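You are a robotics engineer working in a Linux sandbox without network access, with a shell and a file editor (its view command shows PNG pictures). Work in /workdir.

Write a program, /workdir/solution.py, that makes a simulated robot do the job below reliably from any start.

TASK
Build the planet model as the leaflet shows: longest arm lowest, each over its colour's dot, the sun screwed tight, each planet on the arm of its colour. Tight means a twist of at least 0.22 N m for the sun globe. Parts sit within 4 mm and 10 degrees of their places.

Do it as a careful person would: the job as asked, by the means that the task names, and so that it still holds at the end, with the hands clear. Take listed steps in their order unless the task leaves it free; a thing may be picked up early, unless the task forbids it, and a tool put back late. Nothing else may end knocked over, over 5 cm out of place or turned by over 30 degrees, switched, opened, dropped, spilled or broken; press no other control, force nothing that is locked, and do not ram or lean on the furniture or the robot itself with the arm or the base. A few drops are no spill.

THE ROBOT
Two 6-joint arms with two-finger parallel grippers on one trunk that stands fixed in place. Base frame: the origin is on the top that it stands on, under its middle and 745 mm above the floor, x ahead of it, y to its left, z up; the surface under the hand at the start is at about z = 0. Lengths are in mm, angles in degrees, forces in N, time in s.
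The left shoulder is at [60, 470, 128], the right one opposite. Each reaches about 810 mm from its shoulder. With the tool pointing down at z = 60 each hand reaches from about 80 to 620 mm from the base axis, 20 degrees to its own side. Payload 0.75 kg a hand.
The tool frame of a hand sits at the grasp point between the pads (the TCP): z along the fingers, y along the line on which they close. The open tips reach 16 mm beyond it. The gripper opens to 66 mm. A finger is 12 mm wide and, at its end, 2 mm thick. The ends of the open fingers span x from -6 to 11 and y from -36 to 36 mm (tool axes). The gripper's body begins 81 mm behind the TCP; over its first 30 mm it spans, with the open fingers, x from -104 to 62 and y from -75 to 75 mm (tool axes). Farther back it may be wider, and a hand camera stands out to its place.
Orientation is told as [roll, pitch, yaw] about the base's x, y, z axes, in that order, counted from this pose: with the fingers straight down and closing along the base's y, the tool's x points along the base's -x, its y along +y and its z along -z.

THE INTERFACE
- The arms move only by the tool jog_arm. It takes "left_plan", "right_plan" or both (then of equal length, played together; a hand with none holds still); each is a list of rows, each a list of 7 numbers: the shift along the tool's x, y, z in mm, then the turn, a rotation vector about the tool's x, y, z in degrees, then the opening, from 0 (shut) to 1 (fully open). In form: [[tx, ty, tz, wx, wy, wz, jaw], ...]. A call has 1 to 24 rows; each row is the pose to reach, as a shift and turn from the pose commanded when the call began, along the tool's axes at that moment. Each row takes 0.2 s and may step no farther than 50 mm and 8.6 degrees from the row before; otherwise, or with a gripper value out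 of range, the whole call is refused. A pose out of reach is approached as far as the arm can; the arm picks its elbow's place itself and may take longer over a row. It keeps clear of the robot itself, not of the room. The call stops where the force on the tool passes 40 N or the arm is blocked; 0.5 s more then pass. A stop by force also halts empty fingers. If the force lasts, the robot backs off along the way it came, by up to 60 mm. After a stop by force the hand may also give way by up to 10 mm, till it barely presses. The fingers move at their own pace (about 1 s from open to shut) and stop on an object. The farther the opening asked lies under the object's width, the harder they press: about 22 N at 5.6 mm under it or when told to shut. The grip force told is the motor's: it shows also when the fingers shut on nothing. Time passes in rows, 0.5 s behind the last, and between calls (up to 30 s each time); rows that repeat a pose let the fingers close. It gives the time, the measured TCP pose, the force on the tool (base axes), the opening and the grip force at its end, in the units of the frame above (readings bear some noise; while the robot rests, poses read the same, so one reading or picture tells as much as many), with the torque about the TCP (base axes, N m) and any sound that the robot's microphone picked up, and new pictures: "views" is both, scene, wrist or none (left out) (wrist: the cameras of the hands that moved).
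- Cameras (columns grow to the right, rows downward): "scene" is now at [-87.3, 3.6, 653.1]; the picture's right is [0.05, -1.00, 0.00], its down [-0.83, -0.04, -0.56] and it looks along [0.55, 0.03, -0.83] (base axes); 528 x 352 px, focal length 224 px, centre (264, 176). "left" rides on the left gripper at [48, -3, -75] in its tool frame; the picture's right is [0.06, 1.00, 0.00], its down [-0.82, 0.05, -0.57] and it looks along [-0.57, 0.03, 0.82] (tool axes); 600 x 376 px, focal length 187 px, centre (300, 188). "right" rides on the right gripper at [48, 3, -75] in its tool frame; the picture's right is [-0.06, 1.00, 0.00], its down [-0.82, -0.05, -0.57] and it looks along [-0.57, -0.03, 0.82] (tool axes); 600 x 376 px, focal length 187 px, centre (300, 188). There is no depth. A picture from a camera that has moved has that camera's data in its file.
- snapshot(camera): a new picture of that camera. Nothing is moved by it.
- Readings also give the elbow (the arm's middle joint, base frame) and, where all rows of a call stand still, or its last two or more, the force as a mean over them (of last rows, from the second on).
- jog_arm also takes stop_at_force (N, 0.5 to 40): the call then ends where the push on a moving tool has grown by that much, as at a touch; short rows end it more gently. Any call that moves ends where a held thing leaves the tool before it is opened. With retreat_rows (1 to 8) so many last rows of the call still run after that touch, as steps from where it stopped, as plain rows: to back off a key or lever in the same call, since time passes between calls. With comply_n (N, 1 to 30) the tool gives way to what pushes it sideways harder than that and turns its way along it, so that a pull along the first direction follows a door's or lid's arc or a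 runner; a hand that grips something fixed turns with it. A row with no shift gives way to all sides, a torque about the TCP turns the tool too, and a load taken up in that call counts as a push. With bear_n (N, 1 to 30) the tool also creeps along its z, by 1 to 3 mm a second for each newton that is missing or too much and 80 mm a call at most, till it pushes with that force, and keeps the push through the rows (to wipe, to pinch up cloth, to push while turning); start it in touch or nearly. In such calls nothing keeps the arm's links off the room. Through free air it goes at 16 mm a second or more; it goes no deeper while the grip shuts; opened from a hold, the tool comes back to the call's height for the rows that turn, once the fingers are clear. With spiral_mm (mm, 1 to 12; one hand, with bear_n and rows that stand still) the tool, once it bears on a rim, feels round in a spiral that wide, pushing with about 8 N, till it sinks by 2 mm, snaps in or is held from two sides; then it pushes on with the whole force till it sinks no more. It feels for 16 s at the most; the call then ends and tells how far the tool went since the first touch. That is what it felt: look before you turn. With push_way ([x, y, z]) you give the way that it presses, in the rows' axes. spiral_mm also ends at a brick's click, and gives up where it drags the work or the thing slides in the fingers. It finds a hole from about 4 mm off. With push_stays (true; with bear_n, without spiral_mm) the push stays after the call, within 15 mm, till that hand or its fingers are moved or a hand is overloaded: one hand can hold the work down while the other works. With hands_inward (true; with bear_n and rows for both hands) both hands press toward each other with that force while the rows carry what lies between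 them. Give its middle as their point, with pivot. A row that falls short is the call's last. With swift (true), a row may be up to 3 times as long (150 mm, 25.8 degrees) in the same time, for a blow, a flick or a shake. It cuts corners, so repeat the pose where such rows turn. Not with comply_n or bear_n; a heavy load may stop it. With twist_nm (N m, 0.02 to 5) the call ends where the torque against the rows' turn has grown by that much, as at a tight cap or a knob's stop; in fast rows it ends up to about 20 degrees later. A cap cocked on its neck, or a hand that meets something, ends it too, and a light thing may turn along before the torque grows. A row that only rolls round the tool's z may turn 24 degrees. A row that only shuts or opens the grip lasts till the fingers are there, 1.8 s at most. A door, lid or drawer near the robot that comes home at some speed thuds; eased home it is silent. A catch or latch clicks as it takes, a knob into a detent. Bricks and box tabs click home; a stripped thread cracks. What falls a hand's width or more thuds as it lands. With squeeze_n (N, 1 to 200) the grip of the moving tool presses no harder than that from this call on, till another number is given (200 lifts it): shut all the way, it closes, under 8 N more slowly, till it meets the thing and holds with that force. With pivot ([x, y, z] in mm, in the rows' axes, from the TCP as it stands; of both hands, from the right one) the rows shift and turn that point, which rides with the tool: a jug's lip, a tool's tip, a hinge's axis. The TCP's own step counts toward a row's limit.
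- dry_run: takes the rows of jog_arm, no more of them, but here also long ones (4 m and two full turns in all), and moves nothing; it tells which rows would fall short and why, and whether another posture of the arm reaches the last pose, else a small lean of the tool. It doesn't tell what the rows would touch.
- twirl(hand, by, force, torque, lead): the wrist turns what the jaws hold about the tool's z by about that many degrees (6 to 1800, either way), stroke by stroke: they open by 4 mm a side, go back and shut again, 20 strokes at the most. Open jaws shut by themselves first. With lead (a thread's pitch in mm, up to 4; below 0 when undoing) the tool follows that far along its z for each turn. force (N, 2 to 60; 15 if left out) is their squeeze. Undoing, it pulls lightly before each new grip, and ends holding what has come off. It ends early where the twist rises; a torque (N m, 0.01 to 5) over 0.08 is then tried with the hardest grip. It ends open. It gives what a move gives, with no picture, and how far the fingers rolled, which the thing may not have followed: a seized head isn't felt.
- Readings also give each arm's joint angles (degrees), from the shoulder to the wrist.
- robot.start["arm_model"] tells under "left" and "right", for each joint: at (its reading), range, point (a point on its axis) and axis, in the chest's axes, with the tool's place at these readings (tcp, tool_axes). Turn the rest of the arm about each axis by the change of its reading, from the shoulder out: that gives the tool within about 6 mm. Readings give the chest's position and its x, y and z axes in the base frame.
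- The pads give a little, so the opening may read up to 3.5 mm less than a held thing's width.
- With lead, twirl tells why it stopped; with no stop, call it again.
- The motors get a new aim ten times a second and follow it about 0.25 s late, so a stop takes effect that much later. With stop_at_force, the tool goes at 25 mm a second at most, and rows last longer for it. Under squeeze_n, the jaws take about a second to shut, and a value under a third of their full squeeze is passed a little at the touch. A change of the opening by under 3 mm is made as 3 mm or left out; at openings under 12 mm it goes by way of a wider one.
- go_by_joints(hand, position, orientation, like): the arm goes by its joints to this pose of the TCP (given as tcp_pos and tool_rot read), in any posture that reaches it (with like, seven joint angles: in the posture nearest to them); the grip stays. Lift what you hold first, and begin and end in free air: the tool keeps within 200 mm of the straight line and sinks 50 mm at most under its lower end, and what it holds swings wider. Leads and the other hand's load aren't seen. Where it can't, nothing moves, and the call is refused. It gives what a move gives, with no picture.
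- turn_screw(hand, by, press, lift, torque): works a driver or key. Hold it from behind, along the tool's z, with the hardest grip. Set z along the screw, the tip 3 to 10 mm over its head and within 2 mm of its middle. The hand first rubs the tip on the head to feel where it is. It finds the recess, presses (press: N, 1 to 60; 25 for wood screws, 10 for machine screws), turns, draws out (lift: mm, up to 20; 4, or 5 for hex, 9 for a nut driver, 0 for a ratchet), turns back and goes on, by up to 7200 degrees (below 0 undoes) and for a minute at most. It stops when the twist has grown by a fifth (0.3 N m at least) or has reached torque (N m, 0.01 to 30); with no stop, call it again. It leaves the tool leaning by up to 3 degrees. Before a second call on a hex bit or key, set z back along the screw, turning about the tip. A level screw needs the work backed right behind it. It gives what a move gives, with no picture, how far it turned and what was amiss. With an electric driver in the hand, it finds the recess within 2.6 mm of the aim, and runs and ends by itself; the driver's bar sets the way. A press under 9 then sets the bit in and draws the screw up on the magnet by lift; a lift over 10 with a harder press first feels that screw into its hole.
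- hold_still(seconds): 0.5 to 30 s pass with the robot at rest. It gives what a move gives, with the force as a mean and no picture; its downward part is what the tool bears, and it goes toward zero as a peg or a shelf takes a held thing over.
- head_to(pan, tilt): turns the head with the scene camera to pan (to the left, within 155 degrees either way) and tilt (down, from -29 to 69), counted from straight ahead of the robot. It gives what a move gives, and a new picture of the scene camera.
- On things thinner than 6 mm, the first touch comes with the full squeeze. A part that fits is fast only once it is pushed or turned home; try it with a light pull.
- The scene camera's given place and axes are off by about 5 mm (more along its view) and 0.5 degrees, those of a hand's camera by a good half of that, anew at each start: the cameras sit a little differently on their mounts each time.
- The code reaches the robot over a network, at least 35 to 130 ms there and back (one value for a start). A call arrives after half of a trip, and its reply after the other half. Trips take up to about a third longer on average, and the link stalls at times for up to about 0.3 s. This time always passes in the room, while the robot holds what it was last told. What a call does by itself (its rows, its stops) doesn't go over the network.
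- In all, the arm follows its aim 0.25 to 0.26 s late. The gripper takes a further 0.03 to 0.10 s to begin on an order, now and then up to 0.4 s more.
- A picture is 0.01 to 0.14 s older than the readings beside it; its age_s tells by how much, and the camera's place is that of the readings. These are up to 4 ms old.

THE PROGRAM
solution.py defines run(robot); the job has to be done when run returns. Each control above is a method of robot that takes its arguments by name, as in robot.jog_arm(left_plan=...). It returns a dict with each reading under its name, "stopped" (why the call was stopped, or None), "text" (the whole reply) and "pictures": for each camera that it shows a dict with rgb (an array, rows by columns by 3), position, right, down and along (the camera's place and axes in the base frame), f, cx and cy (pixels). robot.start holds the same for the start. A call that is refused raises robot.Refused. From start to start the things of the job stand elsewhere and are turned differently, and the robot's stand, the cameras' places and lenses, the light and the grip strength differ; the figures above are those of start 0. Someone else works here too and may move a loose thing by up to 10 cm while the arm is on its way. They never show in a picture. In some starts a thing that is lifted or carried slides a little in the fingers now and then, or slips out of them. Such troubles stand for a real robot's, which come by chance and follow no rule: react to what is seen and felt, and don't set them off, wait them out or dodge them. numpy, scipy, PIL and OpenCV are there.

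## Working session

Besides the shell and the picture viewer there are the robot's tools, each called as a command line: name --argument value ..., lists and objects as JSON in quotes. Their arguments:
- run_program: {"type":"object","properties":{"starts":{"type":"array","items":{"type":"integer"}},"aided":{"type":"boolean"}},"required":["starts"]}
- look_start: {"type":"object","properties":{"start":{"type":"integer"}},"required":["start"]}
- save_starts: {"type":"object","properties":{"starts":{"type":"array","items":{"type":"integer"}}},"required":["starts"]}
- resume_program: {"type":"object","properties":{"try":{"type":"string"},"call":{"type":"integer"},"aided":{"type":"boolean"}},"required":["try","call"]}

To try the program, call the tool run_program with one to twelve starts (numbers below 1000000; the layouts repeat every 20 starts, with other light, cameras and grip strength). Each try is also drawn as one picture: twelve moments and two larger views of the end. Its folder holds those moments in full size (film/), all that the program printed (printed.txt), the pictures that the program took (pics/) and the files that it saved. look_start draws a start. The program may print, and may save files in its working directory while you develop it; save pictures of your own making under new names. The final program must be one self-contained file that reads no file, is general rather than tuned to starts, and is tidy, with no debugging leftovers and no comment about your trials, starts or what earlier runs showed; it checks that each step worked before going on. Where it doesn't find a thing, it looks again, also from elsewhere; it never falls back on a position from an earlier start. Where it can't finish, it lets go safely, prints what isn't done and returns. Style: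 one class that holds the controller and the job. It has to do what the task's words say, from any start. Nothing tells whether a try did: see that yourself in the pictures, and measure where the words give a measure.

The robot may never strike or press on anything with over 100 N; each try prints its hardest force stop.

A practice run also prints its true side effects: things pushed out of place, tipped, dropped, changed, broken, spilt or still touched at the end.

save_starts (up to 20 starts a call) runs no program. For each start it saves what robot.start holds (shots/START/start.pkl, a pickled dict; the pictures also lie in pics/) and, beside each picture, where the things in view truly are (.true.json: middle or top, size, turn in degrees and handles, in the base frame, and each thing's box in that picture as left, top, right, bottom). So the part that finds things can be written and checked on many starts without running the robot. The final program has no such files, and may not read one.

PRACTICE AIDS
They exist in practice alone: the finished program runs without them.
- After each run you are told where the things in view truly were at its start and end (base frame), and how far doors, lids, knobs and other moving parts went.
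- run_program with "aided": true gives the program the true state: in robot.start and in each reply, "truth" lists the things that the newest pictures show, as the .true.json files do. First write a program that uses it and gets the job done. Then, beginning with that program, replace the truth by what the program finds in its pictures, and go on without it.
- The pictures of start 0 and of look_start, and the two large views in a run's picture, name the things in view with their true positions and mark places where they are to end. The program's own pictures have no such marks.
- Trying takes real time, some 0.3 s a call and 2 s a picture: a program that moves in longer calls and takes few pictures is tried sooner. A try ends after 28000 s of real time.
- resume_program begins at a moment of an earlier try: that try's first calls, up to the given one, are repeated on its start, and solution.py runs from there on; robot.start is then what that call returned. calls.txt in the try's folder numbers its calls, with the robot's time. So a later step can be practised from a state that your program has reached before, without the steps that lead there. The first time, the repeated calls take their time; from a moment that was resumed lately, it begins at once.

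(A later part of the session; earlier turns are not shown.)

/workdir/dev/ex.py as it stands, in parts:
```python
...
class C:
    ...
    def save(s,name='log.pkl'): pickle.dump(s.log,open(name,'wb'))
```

```bash
cd /workdir; for s in 8106 5127 147 2046 9002 12017 4400 7709; do echo "== $s: go_by_joints at $(grep -n go_by_joints runs/063_start$s/calls.txt | cut -d: -f1 | awk 'NR%2' | tr '\n' ' ') dry $(grep -c dry_run runs/063_start$s/calls.txt)"; done; sed -n '420,642p' runs/063_start2046/calls.txt | awk '{printf "%s:%s ", $1,substr($4,1,3)}'; echo; ls runs/063_start2046/pics | grep png | sort -n | tail -60 | tr '\n' ' '
```

```text
== 8106: go_by_joints at 1 496 588  dry 47
== 5127: go_by_joints at 1 533 778 781 1059 1400 1473  dry 627
== 147: go_by_joints at 1 124 128 516 790 793 1223 1227  dry 388
== 2046: go_by_joints at 1 426 485 505 522 536 554 572 589 605 619 638  dry 54
== 9002: go_by_joints at 1 520 587 843  dry 107
== 12017: go_by_joints at 1 530  dry 54
== 4400: go_by_joints at 1 500 794  dry 34
== 7709: go_by_joints at 1 567  dry 64
420:jog 421:jog 422:jog 423:jog 424:jog 425:jog 426:go_ 427:go_ 428:jog 429:jog 430:jog 431:jog 432:sna 433:jog 434:jog 435:jog 436:jog 437:jog 438:jog 439:jog 440:jog 441:jog 442:jog 443:sna 444:jog 445:jog 446:jog 447:jog 448:jog 449:jog 450:jog 451:jog 452:jog 453:jog 454:jog 455:jog 456:sna 457:jog 458:jog 459:jog 460:jog 461:jog 462:jog 463:sna 464:jog 465:sna 466:jog 467:jog 468:sna 469:jog 470:jog 471:jog 472:jog 473:jog 474:jog 475:jog 476:jog 477:jog 478:jog 479:jog 480:sna 481:jog 482:jog 483:sna 484:jog 485:go_ 486:go_ 487:jog 488:jog 489:jog 490:dry 491:jog 492:jog 493:dry 494:jog 495:jog 496:dry 497:jog 498:jog 499:jog 500:jog 501:dry 502:jog 503:jog 504:jog 505:go_ 506:go_ 507:jog 508:jog 509:jog 510:dry 511:jog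 512:jog 513:dry 514:jog 515:jog 516:jog 517:jog 518:jog 519:dry 520:jog 521:jog 522:go_ 523:go_ 524:jog 525:jog 526:dry 527:jog 528:jog 529:jog 530:dry 531:jog 532:jog 533:dry 534:jog 535:jog 536:go_ 537:go_ 538:jog 539:jog 540:jog 541:dry 542:jog 543:jog 544:dry 545:jog 546:jog 547:jog 548:jog 549:dry 550:jog 551:dry 552:jog 553:jog 554:go_ 555:go_ 556:jog 557:jog 558:jog 559:dry 560:jog 561:jog 562:dry 563:jog 564:jog 565:jog 566:jog 567:jog 568:dry 569:jog 570:jog 571:jog 572:go_ 573:go_ 574:jog 575:jog 576:jog 577:dry 578:jog 579:dry 580:jog 581:jog 582:jog 583:jog 584:dry 585:jog 586:dry 587:jog 588:jog 589:go_ 590:go_ 591:jog 592:jog 593:jog 594:dry 595:jog 596:jog 597:dry 598:jog 599:jog 600:jog 601:jog 602:dry 603:jog 604:jog 605:go_ 606:go_ 607:jog 608:jog 609:dry 610:jog 611:jog 612:jog 613:dry 614:jog 615:dry 616:jog 617:jog 618:jog 619:go_ 620:go_ 621:jog 622:jog 623:jog 624:dry 625:jog 626:jog 627:dry 628:jog 629:jog 630:jog 631:jog 632:jog 633:dry 634:jog 635:dry 636:jog 637:jog 638:go_ 639:go_ 640:jog 641:jog 642:jog 
397_left.png 400_left.png 405_left.png 411_left.png 416_left.png 417_left.png 419_left.png 431_left.png 435_left.png 441_left.png 448_left.png 455_left.png 458_right.png 459_right.png 463_right.png 476_right.png 477_right.png 479_right.png 491_right.png 492_right.png 501_right.png 502_right.png 505_right.png 512_right.png 514_right.png 517_right.png 529_right.png 532_right.png 538_right.png 541_right.png 545_right.png 548_right.png 553_left.png 563_right.png 566_right.png 571_left.png 578_right.png 584_left.png 586_left.png 595_right.png 598_right.png 602_left.png 604_left.png 614_right.png 617_right.png 623_left.png 631_right.png 634_right.png 639_left.png 641_left.png 650_right.png 653_right.png 657_left.png 665_right.png 669_left.png 672_left.png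 681_right.png 684_right.png 690_left.png 692_left.png 
```

View /workdir/runs/063_start2046/film.png

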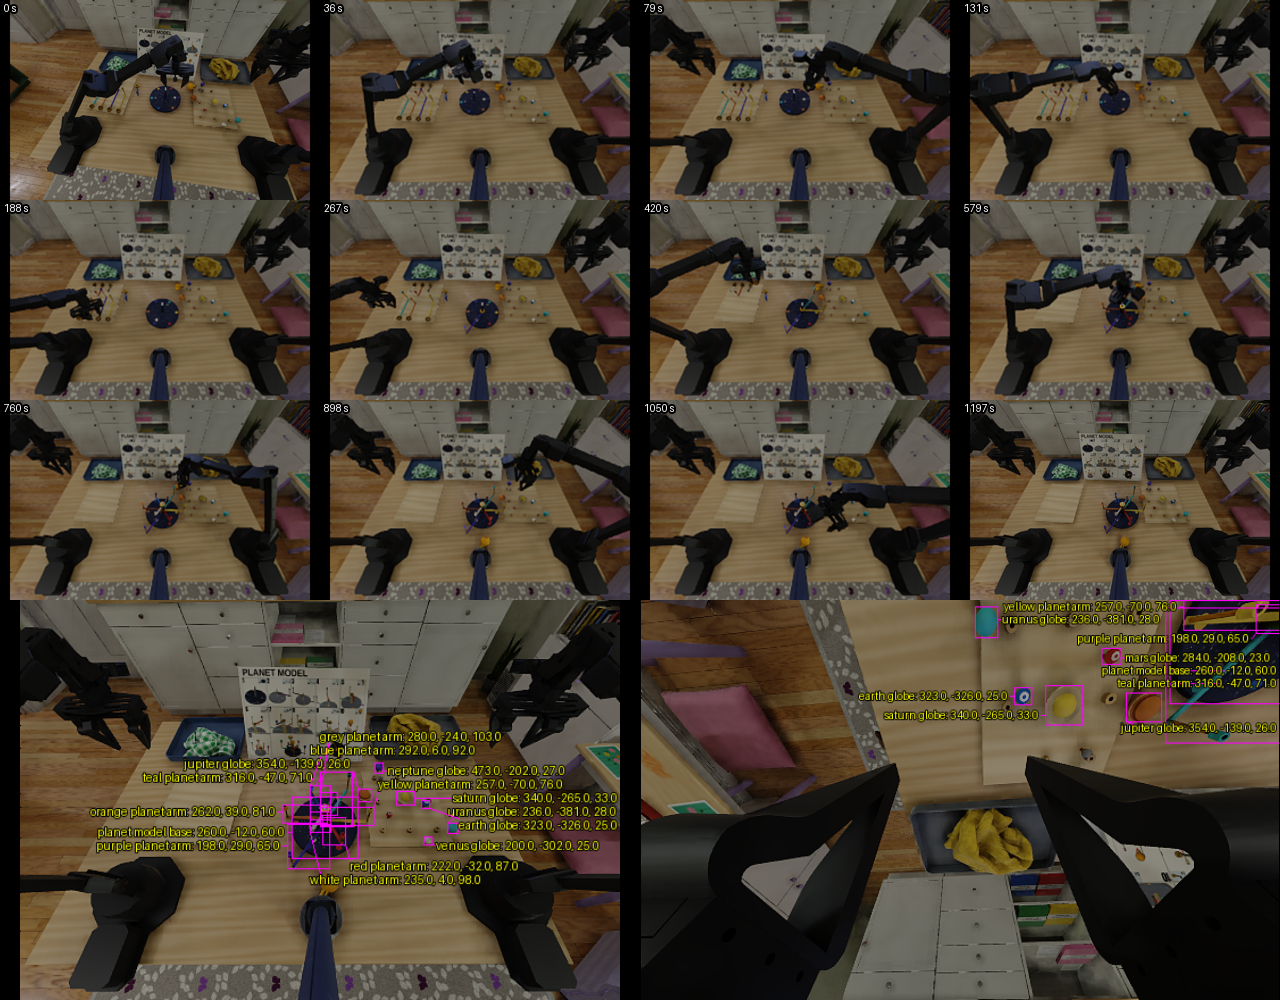

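```bash
cd /workdir && python - <<'E'
from PIL import Image, ImageDraw
ns=[463,476,477,479,491,492,501,502,505]
M=Image.new('RGB',(1800,420*3))
for i,n in enumerate(ns):
    im=Image.open(f'runs/063_start2046/pics/{n}_right.png').convert('RGB').crop((150,60,450,270)).resize((600,420),Image.LANCZOS)
    ImageDraw.Draw(im).text((4,4),str(n),fill=(255,0,255)); M.paste(im,(600*(i%3),420*(i//3)))
M.save('tmp/m1.png')
ns=[512,514,517,529,532,538]
M=Image.new('RGB',(1800,420*2))
for i,n in enumerate(ns):
    im=Image.open(f'runs/063_start2046/pics/{n}_right.png').convert('RGB').crop((150,60,450,270)).resize((600,420),Image.LANCZOS)
    ImageDraw.Draw(im).text((4,4),str(n),fill=(255,0,255)); M.paste(im,(600*(i%3),420*(i//3)))
M.save('tmp/m2.png')
E
sed -n '405,490p' runs/063_start2046/calls.txt | awk '{printf "%s@%s:%s ", $1,$2,substr($4,1,3)}'
```

```text
405@702.4:jog 406@703.3:jog 407@704.5:jog 408@707.0:jog 409@707.1:sna 410@712.1:jog 411@713.1:jog 412@717.5:jog 413@722.3:jog 414@726.1:jog 415@729.0:jog 416@729.1:sna 417@730.1:jog 418@731.5:jog 419@732.3:jog 420@733.4:jog 421@735.8:jog 422@736.6:jog 423@737.4:jog 424@738.5:jog 425@743.1:jog 426@743.9:go_ 427@744.7:go_ 428@745.6:jog 429@747.8:jog 430@752.0:jog 431@757.4:jog 432@757.5:sna 433@758.5:jog 434@760.5:jog 435@761.2:jog 436@763.2:jog 437@764.0:jog 438@765.2:jog 439@765.9:jog 440@768.0:jog 441@770.0:jog 442@771.2:jog 443@771.2:sna 444@776.2:jog 445@778.5:jog 446@780.6:jog 447@782.4:jog 448@783.6:jog 449@784.8:jog 450@786.9:jog 451@788.1:jog 452@791.9:jog 453@795.5:jog 454@800.3:jog 455@804.7:jog 456@804.7:sna 457@805.7:jog 458@807.7:jog 459@809.7:jog 460@811.0:jog 461@813.4:jog 462@814.6:jog 463@814.6:sna 464@819.8:jog 465@819.9:sna 466@822.3:jog 467@823.9:jog 468@823.9:sna 469@824.8:jog 470@825.8:jog 471@826.5:jog 472@827.3:jog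 473@828.1:jog 474@828.8:jog 475@830.0:jog 476@830.8:jog 477@831.5:jog 478@832.3:jog 479@834.9:jog 480@834.9:sna 481@836.1:jog 482@838.7:jog 483@838.7:sna 484@841.1:jog 485@841.9:go_ 486@842.7:go_ 487@843.9:jog 488@846.9:jog 489@849.9:jog 490@850.0:dry 
```

View /workdir/tmp/m1.png

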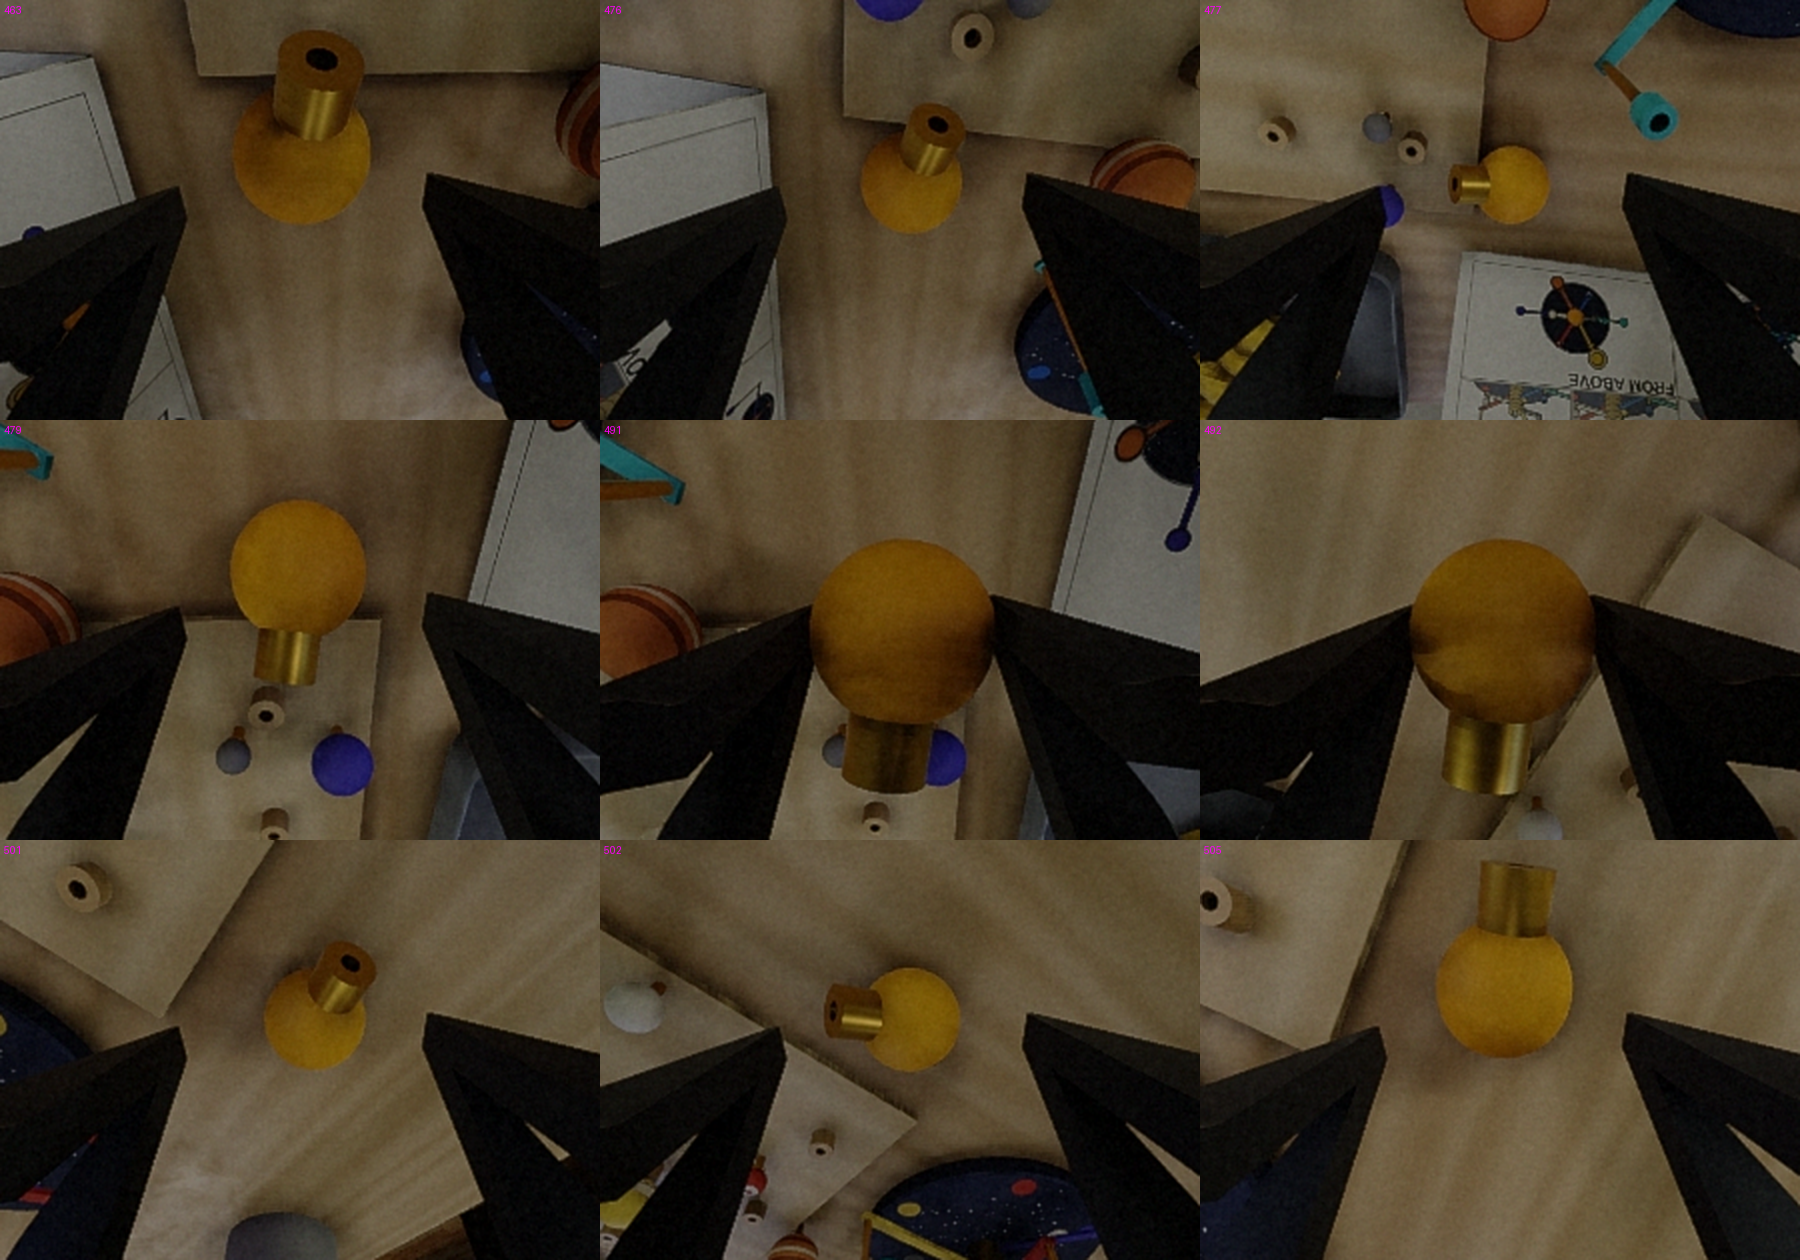

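View /workdir/tmp/m2.png

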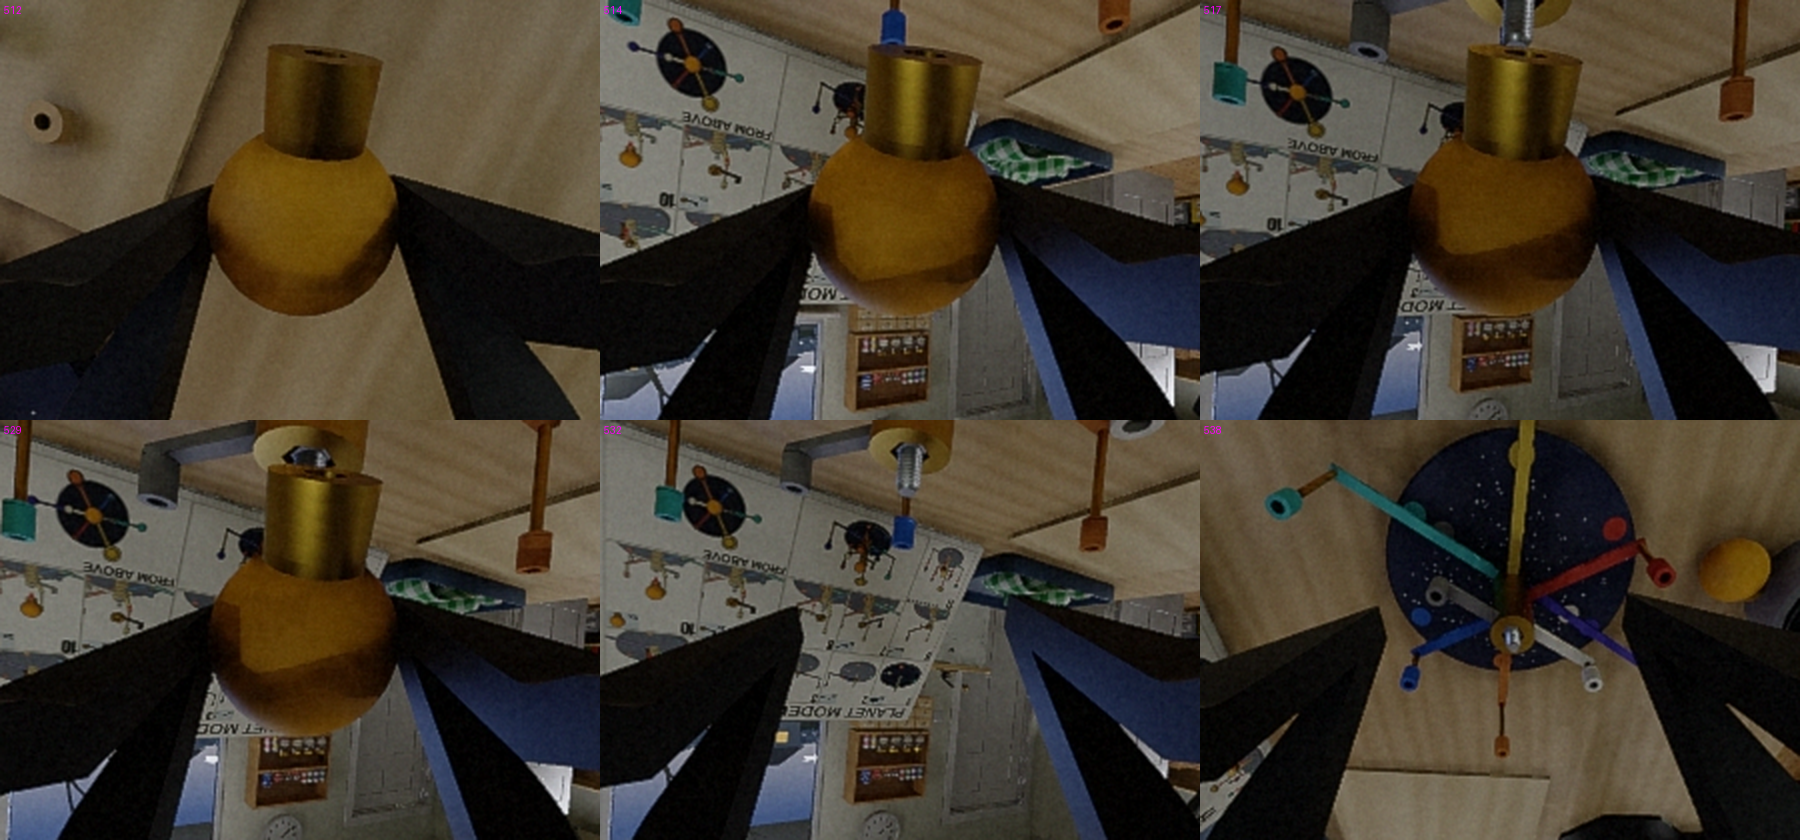

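```bash
cd /workdir && cp tmp/sol_main.py solution.py && cat src/20_camera.py && sed -n 135,270p src/00_head.py && grep -n "def search_peg" -A48 src/30_parts.py
```

```text
    # ------------------------------------------------------------------ cameras

    @staticmethod
    def stated_camera(picture):
        left, _, right = np.linalg.svd(np.array([picture["right"], picture["down"], picture["along"]]).T)
        return frame(picture["position"], left @ right)

    def view(self, camera):
        """The newest picture of a camera, with the joint readings that go with it."""
        picture = self.reading["pictures"][camera]
        view = {"camera": camera, "image": picture["rgb"].astype(np.float32), "f": picture["f"],
                "middle": np.array([picture["cx"], picture["cy"]]) - 0.5, "pose": self.stated_camera(picture)}
        if camera != "scene":
            view["angles"] = self.inverse(camera, view["pose"] @ inv(self.mount[camera]), self.joints(camera))
            view["width"] = self.opening(camera)
            self.place_view(view)
        return view

    def place_view(self, view):
        hand = view["camera"]
        view["tool"] = self.true_pose(hand, view["angles"])
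        view["pose"] = view["tool"] @ self.mount[hand] @ nudge(self.errors[hand][9:])

    def look(self, camera):
        self.reading = {**self.reading, **self.robot.snapshot(camera=camera)}
        return self.view(camera)

    @staticmethod
    def project(view, points):
        local = (np.asarray(points) - view["pose"][:3, 3]) @ view["pose"][:3, :3]
        return local[..., :2] / np.maximum(local[..., 2:], 1.0) * view["f"] + view["middle"]

    @staticmethod
    def sample(image, pixels):
        """Values of a picture at sub-pixel places; NaN outside it."""
        flat = pixels.reshape(-1, 2)[:, ::-1].T
        layers = image.reshape(image.shape[:2] + (-1,))
        values = [ndimage.map_coordinates(layers[..., i], flat, order=1, cval=np.nan) for i in range(layers.shape[2])]
        return np.stack(values, -1).reshape(pixels.shape[:-1] + image.shape[2:])

    # ------------------------------------------------------------------ the base

    @staticmethod
    def dot_places():
        return np.array([heading(angle) * radius + UP * DISC_TOP for angle, radius, _ in DOTS.values()])

    def search_base(self, view, near, span):
        """Rough pose of the base within `span` of a place, by its dark disc and its ring of dots."""
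        cell, half = 2.0, span + 110
        grid = np.mgrid[-half:half:cell, -half:half:cell]
        points = np.stack([near[0] + grid[1], near[1] + grid[0], np.full_like(grid[0], DISC_TOP)], -1)
        plan = cv2.GaussianBlur(np.nan_to_num(self.sample(view["image"], self.project(view, points))), (0, 0), 1.2)
        red, blue, top = plan[..., 0], plan[..., 2], plan.max(2)
        navy = (blue > red * 1.15 + 1) & (top < 95) & (blue > 16)
        wood = (red > blue * 1.2) & (top > 45)
        if navy.sum() < 500:
            return None
        radius = np.hypot(*np.mgrid[-55:56, -55:56]) * cell
        disc = cv2.filter2D(np.float32(navy - 1.5 * wood), -1, np.float32(radius < 97), borderType=0)
        disc += cv2.filter2D(np.float32(1.0 * wood - navy), -1, np.float32(radius > 101), borderType=0)
        row, column = np.unravel_index(disc.argmax(), disc.shape)
        ground = np.median(plan[navy], 0)
        shade = plan / (plan.sum(2, keepdims=True) + 1e-3)
        bright = np.clip(norm(plan - ground, axis=2) / 40, 0, 1) * (top > 1.3 * ground.max())
        around = cv2.blur(np.float32(navy), (15, 15))
        maps = [np.pad(cv2.dilate(np.float32(bright * np.minimum(around * 3, 1) * np.exp(
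            -(norm(shade - np.array(colour) / sum(colour), axis=2) / 0.1) ** 2)), np.ones((3, 3))), 60)
            for _, _, colour in DOTS.values()]
        best = (0, None)
        for angle in range(0, 360, 2):
            cells = np.round(self.dot_places() @ rot([0, 0, angle]).T / cell).astype(int)
            cells += [column + 50, row + 50, 0]
            score = sum(likeness[y:y + 21, x:x + 21] for likeness, (x, y, _) in zip(maps, cells))
            score = cv2.GaussianBlur(score, (0, 0), 1)
            if score.max() > best[0]:
                y, x = np.unravel_index(score.argmax(), score.shape)
                place = [near[0] - half + (column + x - 10) * cell, near[1] - half + (row + y - 10) * cell, 0]
                best = (score.max(), frame(place, [0, 0, angle]))
        return best[1] if best[0] > 1.5 else None

    def find_dot(self, view, base, middle, reach):
        """The pixel of a dot's middle, searched within `reach` of where `base` puts it; NaN if it doesn't show."""
        spokes = heading(np.arange(0, 360, 15.0))
        radii = np.arange(DOT_RADIUS - reach, DOT_RADIUS + reach, 0.25)
        basis, every, missing = np.c_[spokes[:, :2], np.ones(len(spokes))], np.arange(len(spokes)), np.full(2, np.nan)
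        for _ in range(2):
            points = apply(base, middle + radii[:, None] * spokes[:, None])
            lines = self.sample(view["image"], self.project(view, points))
            if np.isnan(lines).any():
                return missing
            inner = np.median(lines[:, :3].reshape(-1, 3), 0)
            outer = np.median(lines[:, -8:-4].reshape(-1, 3), 0)
            share = (lines - outer) @ (inner - outer) / (norm(inner - outer) ** 2 + 1e-6)
            edge = np.argmax(share < 0.5, 1)
            good = (edge > 2) & (edge < len(radii) - 7) & (norm(inner - outer) > 20)
            edge = np.clip(edge, 1, len(radii) - 7)
            good &= norm(lines[every, edge + 6] - outer, axis=1) < 0.3 * norm(inner - outer)
            if good.sum() < 10:
                return missing
            before, after = share[every, edge - 1], share[every, edge]
            found = radii[edge] - 0.25 * (0.5 - after) / (before - after + 1e-9)
            for _ in range(3):
                x, y, radius = np.linalg.lstsq(basis[good], found[good], rcond=None)[0]
                miss = abs(found - basis @ [x, y, radius])
                good &= miss < max(0.35, 2.5 * np.median(miss[good]))
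            middle = middle + [x, y, 0]
        clear = good.sum() >= 14 and abs(radius - DOT_RADIUS) < 0.9
        return self.project(view, apply(base, middle)) if clear else missing

    def sight_base(self, view):
        """Fits the base to the dots in one picture; returns its pose, the dots' indices and their pixels, or None."""
        def misses(six, dots, pixels):
            seen = self.project(view, apply(guess @ nudge(six), dots)) - pixels
            return np.r_[seen.ravel(), six * [0.002, 0.002, 0.007, 0.02, 0.02, 0.002]]

        guess = self.search_base(view, self.base[:3, 3], 140)
        if guess is None:
            return None
        pose, places = guess, self.dot_places()
        for reach in (7, 5, 4):
            found = np.array([self.find_dot(view, pose, middle, reach) for middle in places])
            shown = np.nonzero(np.isfinite(found[:, 0]))[0]
            if len(shown) < 3:
                return None
            fit = least_squares(misses, np.zeros(6), loss="soft_l1", f_scale=0.2, args=(places[shown], found[shown]))
            pose = guess @ nudge(fit.x)
        shown = shown[norm(fit.fun[:-6].reshape(-1, 2), axis=1) < 0.5]
        return (pose, shown, found[shown]) if len(shown) >= 4 else None

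    def find_fingertips(self, views):
        """Pixels of the open fingers' corners, which stand dark against all that passes behind them."""
        light = np.percentile([view["image"].mean(2) for view in views], 75, axis=0) ** 2
        view = {**views[0], "pose": self.mount[views[0]["camera"]]}
        points = np.linspace(FINGERTIPS[:, :-1], FINGERTIPS[:, 1:], 12)[2:-2]
        normals = unit(np.diff(self.project(view, FINGERTIPS), axis=1))[..., ::-1] * [1, -1]
        normals *= np.sign((normals[0, 0] * (view["middle"] - self.project(view, FINGERTIP[0]))).sum())

        def pixels(guesses, places):
            cameras = [view["pose"] @ frame(guess[:3], [0, 0, guess[3]]) for guess in guesses]
            return np.array([self.project({**view, "pose": camera}, places) for camera in cameras])

        def contrast(guesses, gap):
            lines = pixels(guesses, points)
            step = self.sample(light, lines + gap * normals) - self.sample(light, lines - gap * normals)
            return step.mean((1, 2, 3))

        guess = np.zeros(4)
        for gap, spread in ((5, 1.0), (2, 0.3), (1, 0.1)):
            guess = self.climb(lambda trials: contrast(trials, gap), guess, np.array([2.5, 2.5, 5, 1]) * spread)[0]
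        return pixels([guess], FINGERTIPS)[0]

    def solve_calibration(self, hand, sightings, fingertips):
        """Fits the arm's errors and the base's places to the dots and fingertips as they were seen.

        Returns the cost, the errors and the base's last place.
        """
        guesses = {sighting["stand"]: sighting["base"] for sighting in sightings}
        spread = np.r_[0.6, 0.6, 0.6, 3, 3, 3, 15, 15, 15, 3, 3, 4, 0.35, 0.35, 0.35, np.full(3 * len(guesses), 80)]
        first = self.forward(hand, self.first_angles[hand])

        def base_of(values, stand):
            x, y, yaw = values[15 + 3 * stand:][:3]
            return frame(guesses[stand][:3, 3] * [1, 1, 0] + [x, y, 0], [0, 0, azimuth(guesses[stand][:3, 0]) + yaw])

        def misses(values):
            out = [values / spread, (self.true_pose(hand, self.first_angles[hand], values) - first)[:3, 3] / 3]
            mount = self.mount[hand] @ nudge(values[9:15])
            out.append((self.project({**sightings[0], "pose": mount}, FINGERTIPS) - fingertips).ravel() / 0.4)
            for sighting in sightings:
                pose = self.true_pose(hand, sighting["angles"], values) @ mount
                dots = apply(base_of(values, sighting["stand"]), self.dot_places()[sighting["dots"]])
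                out.append((self.project({**sighting, "pose": pose}, dots) - sighting["pixels"]).ravel() / 0.2)
            return np.concatenate(out)

        start = np.r_[self.errors[hand], np.zeros(3 * len(guesses))]
        fit = least_squares(misses, least_squares(misses, start, x_scale=spread, max_nfev=6).x,
                            loss="soft_l1", f_scale=2.0, x_scale=spread, max_nfev=8)
        return 2 * fit.cost, fit.x[:15], base_of(fit.x, sightings[-1]["stand"])

    def park(self, hand):
        self.travel(hand, frame([330, np.sign(SHOULDER[hand][1]) * 420, 290], tool_turn(0, 0)))

    def calibrate(self, hand, fingertips):
        """Looks at the base from several sides and postures to learn where the hand and its camera truly are."""
        sightings, cost = [], 0.0
        for turn, slant, distance, tip in CALIBRATION_VIEWS:
            middle = self.base[:3, 3]
            direction = azimuth(middle - SHOULDER[hand]) + turn
            eye = middle + distance * (UP * np.cos(np.radians(slant)) - heading(direction) * np.sin(np.radians(slant)))
            for back in range(0, 200, 20):
                place = eye - back * unit((middle - SHOULDER[hand]) * [1, 1, 0])
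                sight = unit(middle - place)
                side = unit(np.cross(sight, heading(direction)))
                aim = frame(place, np.c_[-side, np.cross(sight, -side), sight]) @ frame(turn=[-18, 0, 0])
                pose = aim @ frame(turn=[0, 0, tip]) @ inv(self.mount[hand])
                if self.posture(hand, pose) is not None:
                    break
            else:
                continue
            view = self.travel(hand, pose, look=True)
            sightings, cost = self.add_sighting(view, sightings, cost, fingertips)
        if len(sightings) < 4:
            raise Trouble(f"the {hand} camera doesn't see the base")
        self.white[hand] = np.nanmedian([sighting["white"] for sighting in sightings], 0)

    def add_sighting(self, view, sightings, cost, fingertips):
        """Takes a picture of the base into the calibration, allowing that the base may have been moved.

        While the arm's errors are unknown the base may seem nearer or farther, so several heights are tried.
        """
        hand, seen = view["camera"], None
        for height in (0, -14, 14, -28, 28, -42, 42):
            found = self.sight_base({**view, "pose": raised(view["pose"], height)})
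            seen = max(seen, found, key=lambda each: len(each[1]) if each else 0)
            if seen and len(seen[1]) > 5:
                break
        if seen is None:
            self.note("no sighting", hand)
            return sightings, cost
        colours = dict(zip(seen[1], self.sample(cv2.blur(view["image"], (3, 3)), seen[2])))
        new = {**view, "image": None, "base": seen[0], "dots": seen[1], "pixels": seen[2],
               "white": colours.get(list(DOTS).index("white"), np.full(3, np.nan))}
        stand = sightings[-1]["stand"] if sightings else 0
        choices = [sightings + [{**new, "stand": stand}]]
        fits = [self.solve_calibration(hand, choices[0], fingertips)]
        if sightings and fits[0][0] > cost + 80:
            choices.append(sightings + [{**new, "stand": stand + 1}])
            fits.append(self.solve_calibration(hand, choices[1], fingertips))
        pick = int(len(fits) > 1 and fits[1][0] < fits[0][0] - 60)
        cost, self.errors[hand], self.base = fits[pick]
        self.note("sighting", hand, len(seen[1]), [round(fit[0]) for fit in fits], self.base[:2, 3], self.errors[hand])
        return choices[pick], cost



def soft(value, width):
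    """A smooth step from 0 to 1 at value 0."""
    return 0.5 + 0.5 * np.tanh(value / width)


def across(direction):
    """Two unit vectors at right angles to a direction, or to each of many."""
    first = unit(np.cross(direction, [0.36, 0.48, -0.8]) + 1e-7)
    return np.stack([first, unit(np.cross(direction, first))], -2)


def pointed(pose, axis):
    """A pose after the smallest turn about its origin that takes its z to this axis."""
    pivot = np.cross(pose[:3, 2], axis) + 1e-9 * pose[:3, 0]
    angle = np.degrees(np.arctan2(norm(pivot), pose[:3, 2] @ axis))
    return frame(pose[:3, 3], rot(unit(pivot) * angle) @ pose[:3, :3])


def tilt(pose):
    return np.degrees(np.arccos(np.clip(pose[2, 2], -1, 1)))


def circle(radius, height=0.0, count=24):
    return heading(np.arange(count) * 360 / count) * radius + UP * height


def solids_of(part):
    """A part as convex solids (material, corners, radius of a ball); an earlier one hides a later one.

    A rim is a sharp edge on a hub's top, a far rim the one that shows through its bore.
    An arm's origin is under its hub, with x toward its cup. A globe's is its centre, with its peg down.
    """
    kind, colour = part

    def rod(material, radius, low, high, x=0.0, count=24):
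        return material, np.vstack([circle(radius, low, count), circle(radius, high, count)]) + [x, 0, 0], 0

    if kind == "base":
        return [("dot " + name, heading(angle) * distance + circle(DOT_RADIUS, DISC_TOP, 36), 0)
                for name, (angle, distance, _) in DOTS.items()]
    if kind == "arm":
        reach, height = ARMS[colour]
        bar = np.array([[x, y, z] for x in (10, reach + 3.7) for y in (-3.6, 3.6) for z in (0, 3)])
        bore = heading(np.arange(30, 360, 60.0)) * BORE_RADIUS
        return [("cup hole", circle(3.2, height) + [reach, 0, 0], 0),
                rod(colour, CUP_RADIUS, height - CUP_HEIGHT, height, reach), rod("brass", 2, 3, height - 13, reach, 12),
                ("rim", bore + UP * HUB_HEIGHT, 0), ("far rim", bore, 0),
                ("rim", circle(HUB_RADIUS, HUB_HEIGHT, 36), 0), rod("brass", HUB_RADIUS, 0, HUB_HEIGHT, count=36),
                (colour, bar, 0)]
    radius = GLOBES[colour]
    ball = (SKINS.get(colour, colour), np.zeros((1, 3)), radius)
    if colour == "sun":
        return [("brass", *ball[1:]), rod("brass", NECK_RADIUS, -radius - NECK_LENGTH, 0)]
    tip = -radius - PEG_LENGTH
    peg = ("brass", np.vstack([circle(3, -radius), circle(3, tip + 1), circle(2.2, tip)]), 0)
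    if colour != "yellow":
        return [ball, peg]
    dome = [circle(radius * np.cos(angle), radius * np.sin(angle), 36) for angle in np.radians(np.arange(3, 90, 8))]
    return [(colour, np.vstack(dome), 0), rod(None, RING_RADIUS, -0.8, 0.8, count=36), ball, peg]


def screens_of(part, pose):
    """A part's solids at a pose, as things that only hide others."""
    return [(None, apply(pose, corners), radius)
            for material, corners, radius in solids_of(part) if material not in RIMS]


def spheres_of(part):
    """A part as rows of spheres (x, y, z, radius), in the same frame as its solids."""
    kind, colour = part
    if kind == "base":
        groups = [(np.linspace([0, 0, 25], [0, 0, 98], 10), 7), ([[0, 0, 108], [0, 0, POST_TOP - 4.5]], 4.5)]
    elif kind == "arm":
        reach, height = ARMS[colour]
        groups = [(circle(8.5, 5.5, 6), 5.5), (np.linspace([17, 0, 0.5], [reach, 0, 0.5], reach // 7), 3.5),
                  (np.linspace([reach, 0, 3], [reach, 0, height - 13], int(height // 7)), 3),
                  ([[reach, 0, height - 9], [reach, 0, height - 5]], 6.5)]
    else:
        radius = GLOBES[colour]
        groups = [([[0, 0, 0]], radius), (-UP * np.array([[radius + 3], [radius + 9]]), 3)]
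        groups += {"yellow": [(circle(RING_RADIUS - 2.5, 0, 24), 2.5)],
                   "sun": [(circle(NECK_RADIUS - 4, 4 - radius - NECK_LENGTH, 8), 4)]}.get(colour, [])
    return np.vstack([np.c_[points, np.full(len(points), radius)] for points, radius in groups])


def placed(part, pose):
    spheres = spheres_of(part)
    return np.c_[apply(pose, spheres[:, :3]), spheres[:, 3]]


def lowest(part, pose):
    """Height of a part's lowest point."""
    return min(apply(pose, corners)[:, 2].min() - radius for _, corners, radius in solids_of(part))


def foot_of(colour):
    """The end of a globe's peg or neck, in its own frame."""
    return -UP * (GLOBES[colour] + (NECK_LENGTH if colour == "sun" else PEG_LENGTH))


def slant_of(axis):
    """How far a held globe's foot is turned toward the hand's camera, for its axis in the tool's frame."""
    return np.degrees(np.arctan2(-axis[0], -axis[2]))


def least_slant(colour):
    """The slant from which the hand's camera sees a held globe's foot."""
    return {"sun": 19.0, "yellow": 35.0}.get(colour, 3 + 1.3 * GLOBES[colour])


def backed(tool, distance):
    return tool @ frame([0, 0, -distance])


def wrist_of(hand, tool):
    """Where the wrist is for a tool pose, counted from the shoulder."""
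    return tool[:3, 3] - 200 * tool[:3, 2] - SHOULDER[hand]


def raised(pose, height):
    return frame(UP * height) @ pose


def name_of(part):
    return "the sun" if part == SUN else f"the {part[1]} {part[0]}"


class Trouble(Exception):
    """A step could not be done."""


class PlanetModelBuilder:
    """The controller of both arms and the job that it does."""

169:    def search_peg(self, views, colour, centre, expected=UP, floor=-2.0):
170-        """The axis of a globe, from its peg to its top, and how clearly the peg shows."""
171-        radius = GLOBES[colour]
172-        material, length = ("sun", NECK_LENGTH) if colour == "sun" else ("brass", PEG_LENGTH)
173-        index = np.arange(3000)
174-        rise = 1 - (2 * index + 1) / len(index)
175-        axes = np.vstack([expected, heading(index * 137.508) * np.sqrt(1 - rise ** 2)[:, None] + UP * rise[:, None]])
176-        axes = axes[centre[2] - axes[:, 2] * (radius + length) > floor]
177-        points = centre - axes[:, None] * (radius + np.array([2.5, 5, 7.5, length - 2, length + 4]))[:, None]
178-        score = np.zeros(len(axes))
179-        for view in views:
180-            sight = centre - view["pose"][:3, 3]
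181-            depth = (points - centre) @ unit(sight)
182-            aside = norm(points - centre - depth[..., None] * unit(sight), axis=2) * norm(sight) / (norm(sight) + depth)
183-            open_view = (aside > radius + 1) | ((depth < 0) & (colour not in ("sun", "yellow", "orange")))
184-            tone, shown = self.probe(view, material, points)
185-            weights = np.array([1, 1, 1, 1, -1]) * min(200 / norm(sight), 1.3) ** 2
186-            score += (open_view * shown * (tone - [0.3, 0.3, 0.3, 0.3, 0])) @ weights
187-        best = np.argmax(score + 0.6 * axes @ expected)
188-        return axes[best], score[best]
189-
190-    def outline(self, view, solids, pose):
191-        """Points on the visible outline of each solid, with the outward directions in the picture."""
192-        eye, hulls, last = apply(inv(pose), view["pose"][:3, 3]), [], None
193-        for material, corners, radius in solids:
194-            inner = material in (*RIMS, "cup hole")
195-            if inner and (norm(eye - corners[0]) > 230 or (eye - corners[0])[2] < 0.5 * norm(eye - corners[0])):
196-                continue
197-            if material == "far rim" and last != "rim":
198-                continue
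199-            if radius:
200-                share = (radius / norm(corners[0] - eye)) ** 2
201-                horizon = circle(radius * np.sqrt(abs(1 - share)), 0, 48)[:, :2] @ across(corners[0] - eye)
202-                corners = corners[0] + (eye - corners[0]) * share + horizon
203-            if apply(inv(view["pose"]) @ pose, corners)[:, 2].min() < 25:
204-                continue
205-            pixels = self.project(view, apply(pose, corners))
206-            order = cv2.convexHull(np.float32(pixels), returnPoints=False).ravel()
207-            corners, pixels = corners[np.r_[order, order[0]]], pixels[np.r_[order, order[0]]]
208-            normals = unit(np.diff(pixels, axis=0))[:, ::-1] * [1, -1]
209-            run = np.r_[0, np.cumsum(norm(np.diff(pixels, axis=0), axis=1))]
210-            at = np.interp(np.arange(0.7, run[-1], 1.5), run, np.arange(len(run)))
211-            side = at.astype(int)
212-            points = corners[side] + (corners[side + 1] - corners[side]) * (at - side)[:, None]
213-            seen, shown = self.project(view, apply(pose, points)), np.ones(len(points), bool)
214-            outside = [(seen @ outward.T - (places * outward).sum(1)).max(1) for places, outward in hulls]
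215-            if material == "far rim":
216-                shown = outside[-1] < -2.5
217-            else:
```

run_program --starts '[2046]' --aided true

```text
start 2046: the program ran to its end; ended at 1617 s after 1009 calls; force stops 1, the hardest at 47 N; side effects: none; picture: runs/064_start2046/film.png
truly, at the start (base frame, mm): planet model base middle [344.0, 36.0, 60.0], turned -82.0 degrees; purple planet arm middle [293.0, 362.0, 55.0], turned -3.0 degrees; neptune globe middle [473.0, -202.0, 27.0], turned -146.0 degrees; teal planet arm middle [291.0, 478.0, 50.0], turned -3.0 degrees; uranus globe middle [236.0, -381.0, 28.0], turned 59.0 degrees; yellow planet arm middle [275.0, 305.0, 44.0], turned -3.0 degrees; saturn globe middle [340.0, -265.0, 33.0], turned 180.0 degrees; orange planet arm middle [272.0, 421.0, 39.0], turned -3.0 degrees; jupiter globe middle [354.0, -139.0, 26.0], turned 12.0 degrees; red planet arm middle [438.0, 413.0, 33.0], turned 177.0 degrees; mars globe middle [284.0, -208.0, 23.0], turned 154.0 degrees; blue planet arm middle [392.0, 232.0, 20.0], turned -163.0 degrees; earth globe middle [323.0, -326.0, 25.0], turned -22.0 degrees; white planet arm middle [454.0, 471.0, 22.0], turned 177.0 degrees; venus globe middle [200.0, -302.0, 25.0], turned -77.0 degrees; grey planet arm middle [455.0, 354.0, 17.0], turned 177.0 degrees
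truly, at the end (base frame, mm): planet model base middle [251.0, -4.0, 60.0], turned 153.0 degrees; purple planet arm middle [185.0, 31.0, 65.0], turned 152.0 degrees; neptune globe middle [114.0, 69.0, 121.0], turned -45.0 degrees; teal planet arm middle [310.0, -35.0, 71.0], turned -27.0 degrees; uranus globe middle [375.0, -69.0, 121.0], turned 83.0 degrees; yellow planet arm middle [253.0, -63.0, 76.0], turned -88.0 degrees; saturn globe middle [256.0, -128.0, 124.0], turned -137.0 degrees; orange planet arm middle [248.0, 47.0, 82.0], turned 93.0 degrees; jupiter globe middle [246.0, 104.0, 127.0], turned -109.0 degrees; red planet arm middle [215.0, -27.0, 87.0], turned -147.0 degrees; mars globe middle [173.0, -54.0, 116.0], turned 177.0 degrees; blue planet arm middle [282.0, 15.0, 92.0], turned 33.0 degrees; earth globe middle [317.0, 38.0, 118.0], turned -67.0 degrees; white planet arm middle [225.0, 10.0, 98.0], turned 152.0 degrees; venus globe middle [193.0, 26.0, 118.0], turned -53.0 degrees; grey planet arm middle [272.0, -15.0, 103.0], turned -28.0 degrees
The planet model is built.
```

```bash
cd /workdir && cp tmp/final_063.py solution.py; grep -n "sun\|foot\|TROUBLE" runs/064_start2046/log.txt | cut -c1-220 | head -50
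```

```text
25:[c38 v29 t110 w96] peg sun [-0.12  0.97 -0.21] 1.15 -3.39 0.0
26:[c38 v29 t110 w96] located ('globe', 'sun') 0.83 0.77 [ 460.07 -122.25   19.94] 110.1
49:[c57 v31 t154 w138] TROUBLE the left hand was stopped: stopped in row 14 (left hand): the held thing left the tool; the commanded pose is now the measured one
51:[c61 v31 t159 w143] TROUBLE the left hand was stopped: stopped in row 1 (left hand): the force on the tool passed its limit at 47 N (the readings are from after the stop); the commanded pose is now the measured one
234:[c427 v103 t752 w795] peg sun [0.01 0.98 0.21] 5.36 -2.46 0.0
235:[c427 v103 t752 w795] located ('globe', 'sun') 0.86 0.61 [ 459.67 -122.64   21.58] 79.48
236:[c429 v104 t758 w800] pick ('globe', 'sun') [ 459.67 -122.64   21.58] [ 459.71 -122.49   21.31] [ 459.7  -122.61   21.51] 0.56 79.48
238:[c437 v104 t769 w809] gripped ('globe', 'sun') 46.2 48.0 25.0
239:[c440 v105 t772 w813] foot True 0.3
240:[c440 v105 t772 w813] held ('globe', 'sun') [1.46 0.   6.66] [-1.   -0.   -0.08] -90.01 0.63 46.2 1
242:[c442 v106 t778 w820] foot True 0.3
243:[c442 v106 t778 w820] held ('globe', 'sun') [1.46 0.   6.66] [-1.   -0.   -0.08] -90.01 0.65 46.2 2
244:[c445 v106 t784 w826] put down ('globe', 'sun') [ 139.36 -208.66   23.73] 65.49
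246:[c451 v108 t797 w837] peg sun [-0.11  0.99  0.04] 5.58 -0.44 0.0
247:[c451 v108 t797 w837] located ('globe', 'sun') 0.87 0.65 [ 139.64 -224.24   23.52] 91.19
248:[c453 v109 t801 w840] pick ('globe', 'sun') [ 139.64 -224.24   23.52] [ 139.4  -224.24   23.77] [ 139.49 -224.24   23.73] 0.71 91.19
250:[c461 v109 t810 w847] gripped ('globe', 'sun') 46.4 48.0 24.7
251:[c464 v110 t814 w851] foot True 0.51
252:[c464 v110 t814 w851] held ('globe', 'sun') [ 1.9  -0.04  6.37] [-1.   -0.07  0.01] -86.15 0.72 46.4 0
254:[c465 v111 t816 w854] foot False 0.5
255:[c465 v111 t816 w854] held ('globe', 'sun') [ 1.85 -0.05  6.35] [-1.   -0.07  0.01] -86.26 0.71 46.4 0
256:[c468 v111 t823 w860] put down ('globe', 'sun') [ 138.1  -207.12   24.62] 65.54
258:[c474 v113 t836 w871] peg sun [-0.11  0.99  0.04] 4.45 -0.33 0.0
259:[c474 v113 t836 w871] located ('globe', 'sun') 0.87 0.71 [ 140.96 -204.96   23.61] 81.3
260:[c476 v114 t841 w876] pick ('globe', 'sun') [ 140.96 -204.96   23.61] [ 140.94 -205.18   22.5 ] [ 140.96 -204.99   23.39] 0.84 81.3
262:[c480 v114 t847 w880] gripped ('globe', 'sun') 46.2 48.0 24.9
263:[c483 v115 t851 w885] foot False 0.86
264:[c483 v115 t851 w885] held ('globe', 'sun') [ 1.7  -0.12  6.92] [-0.59 -0.04 -0.81] -82.1 0.76 46.2 0
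267:[c485 v116 t855 w890] foot False 0.86
268:[c485 v116 t855 w890] held ('globe', 'sun') [ 1.62 -0.15  6.87] [-0.59 -0.04 -0.81] -81.22 0.64 46.2 0
270:[c488 v117 t859 w895] foot False 0.7
271:[c488 v117 t859 w895] held ('globe', 'sun') [ 1.63 -0.09  6.87] [-0.59 -0.04 -0.8 ] -80.43 0.62 46.2 0
275:[c495 v119 t867 w910] foot False 0.72
276:[c495 v119 t867 w910] held ('globe', 'sun') [ 1.63 -0.09  6.87] [-0.61 -0.04 -0.79] -80.75 0.63 46.2 0
280:[c514 v121 t885 w931] mounted ('globe', 'sun') [-0.31 -0.17 -1.55] 0.79
284:[c521 v123 t898 w942] sun [ -1.15  -0.34 148.82] 0.86
286:[c529 v124 t920 w995] sun [ -1.09  -0.57 148.06] 0.86
288:[c537 v125 t943 w1034] sun [ -1.17  -0.33 146.72] 0.85
290:[c548 v126 t968 w1067] sun [ -1.24  -0.31 145.88] 0.86
292:[c556 v127 t992 w1104] sun [ -0.95  -0.34 144.78] 0.84
294:[c564 v128 t1014 w1139] sun [ -0.95  -0.45 143.89] 0.85
296:[c572 v129 t1027 w1162] sun [ -1.03  -0.3  143.84] 0.86
299:[c586 v130 t1040 w1190] sun [ -1.08  -0.24 143.78] 0.86
306:[c604 v134 t1073 w1213] foot False 0.62
310:[c606 v135 t1077 w1217] foot False 0.48
313:[c609 v136 t1081 w1221] foot False 0.61
318:[c625 v138 t1096 w1237] foot False 0.66
334:[c657 v144 t1137 w1276] foot False 0.5
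338:[c661 v145 t1142 w1281] foot False 0.67
341:[c664 v146 t1146 w1285] foot False 0.67
```

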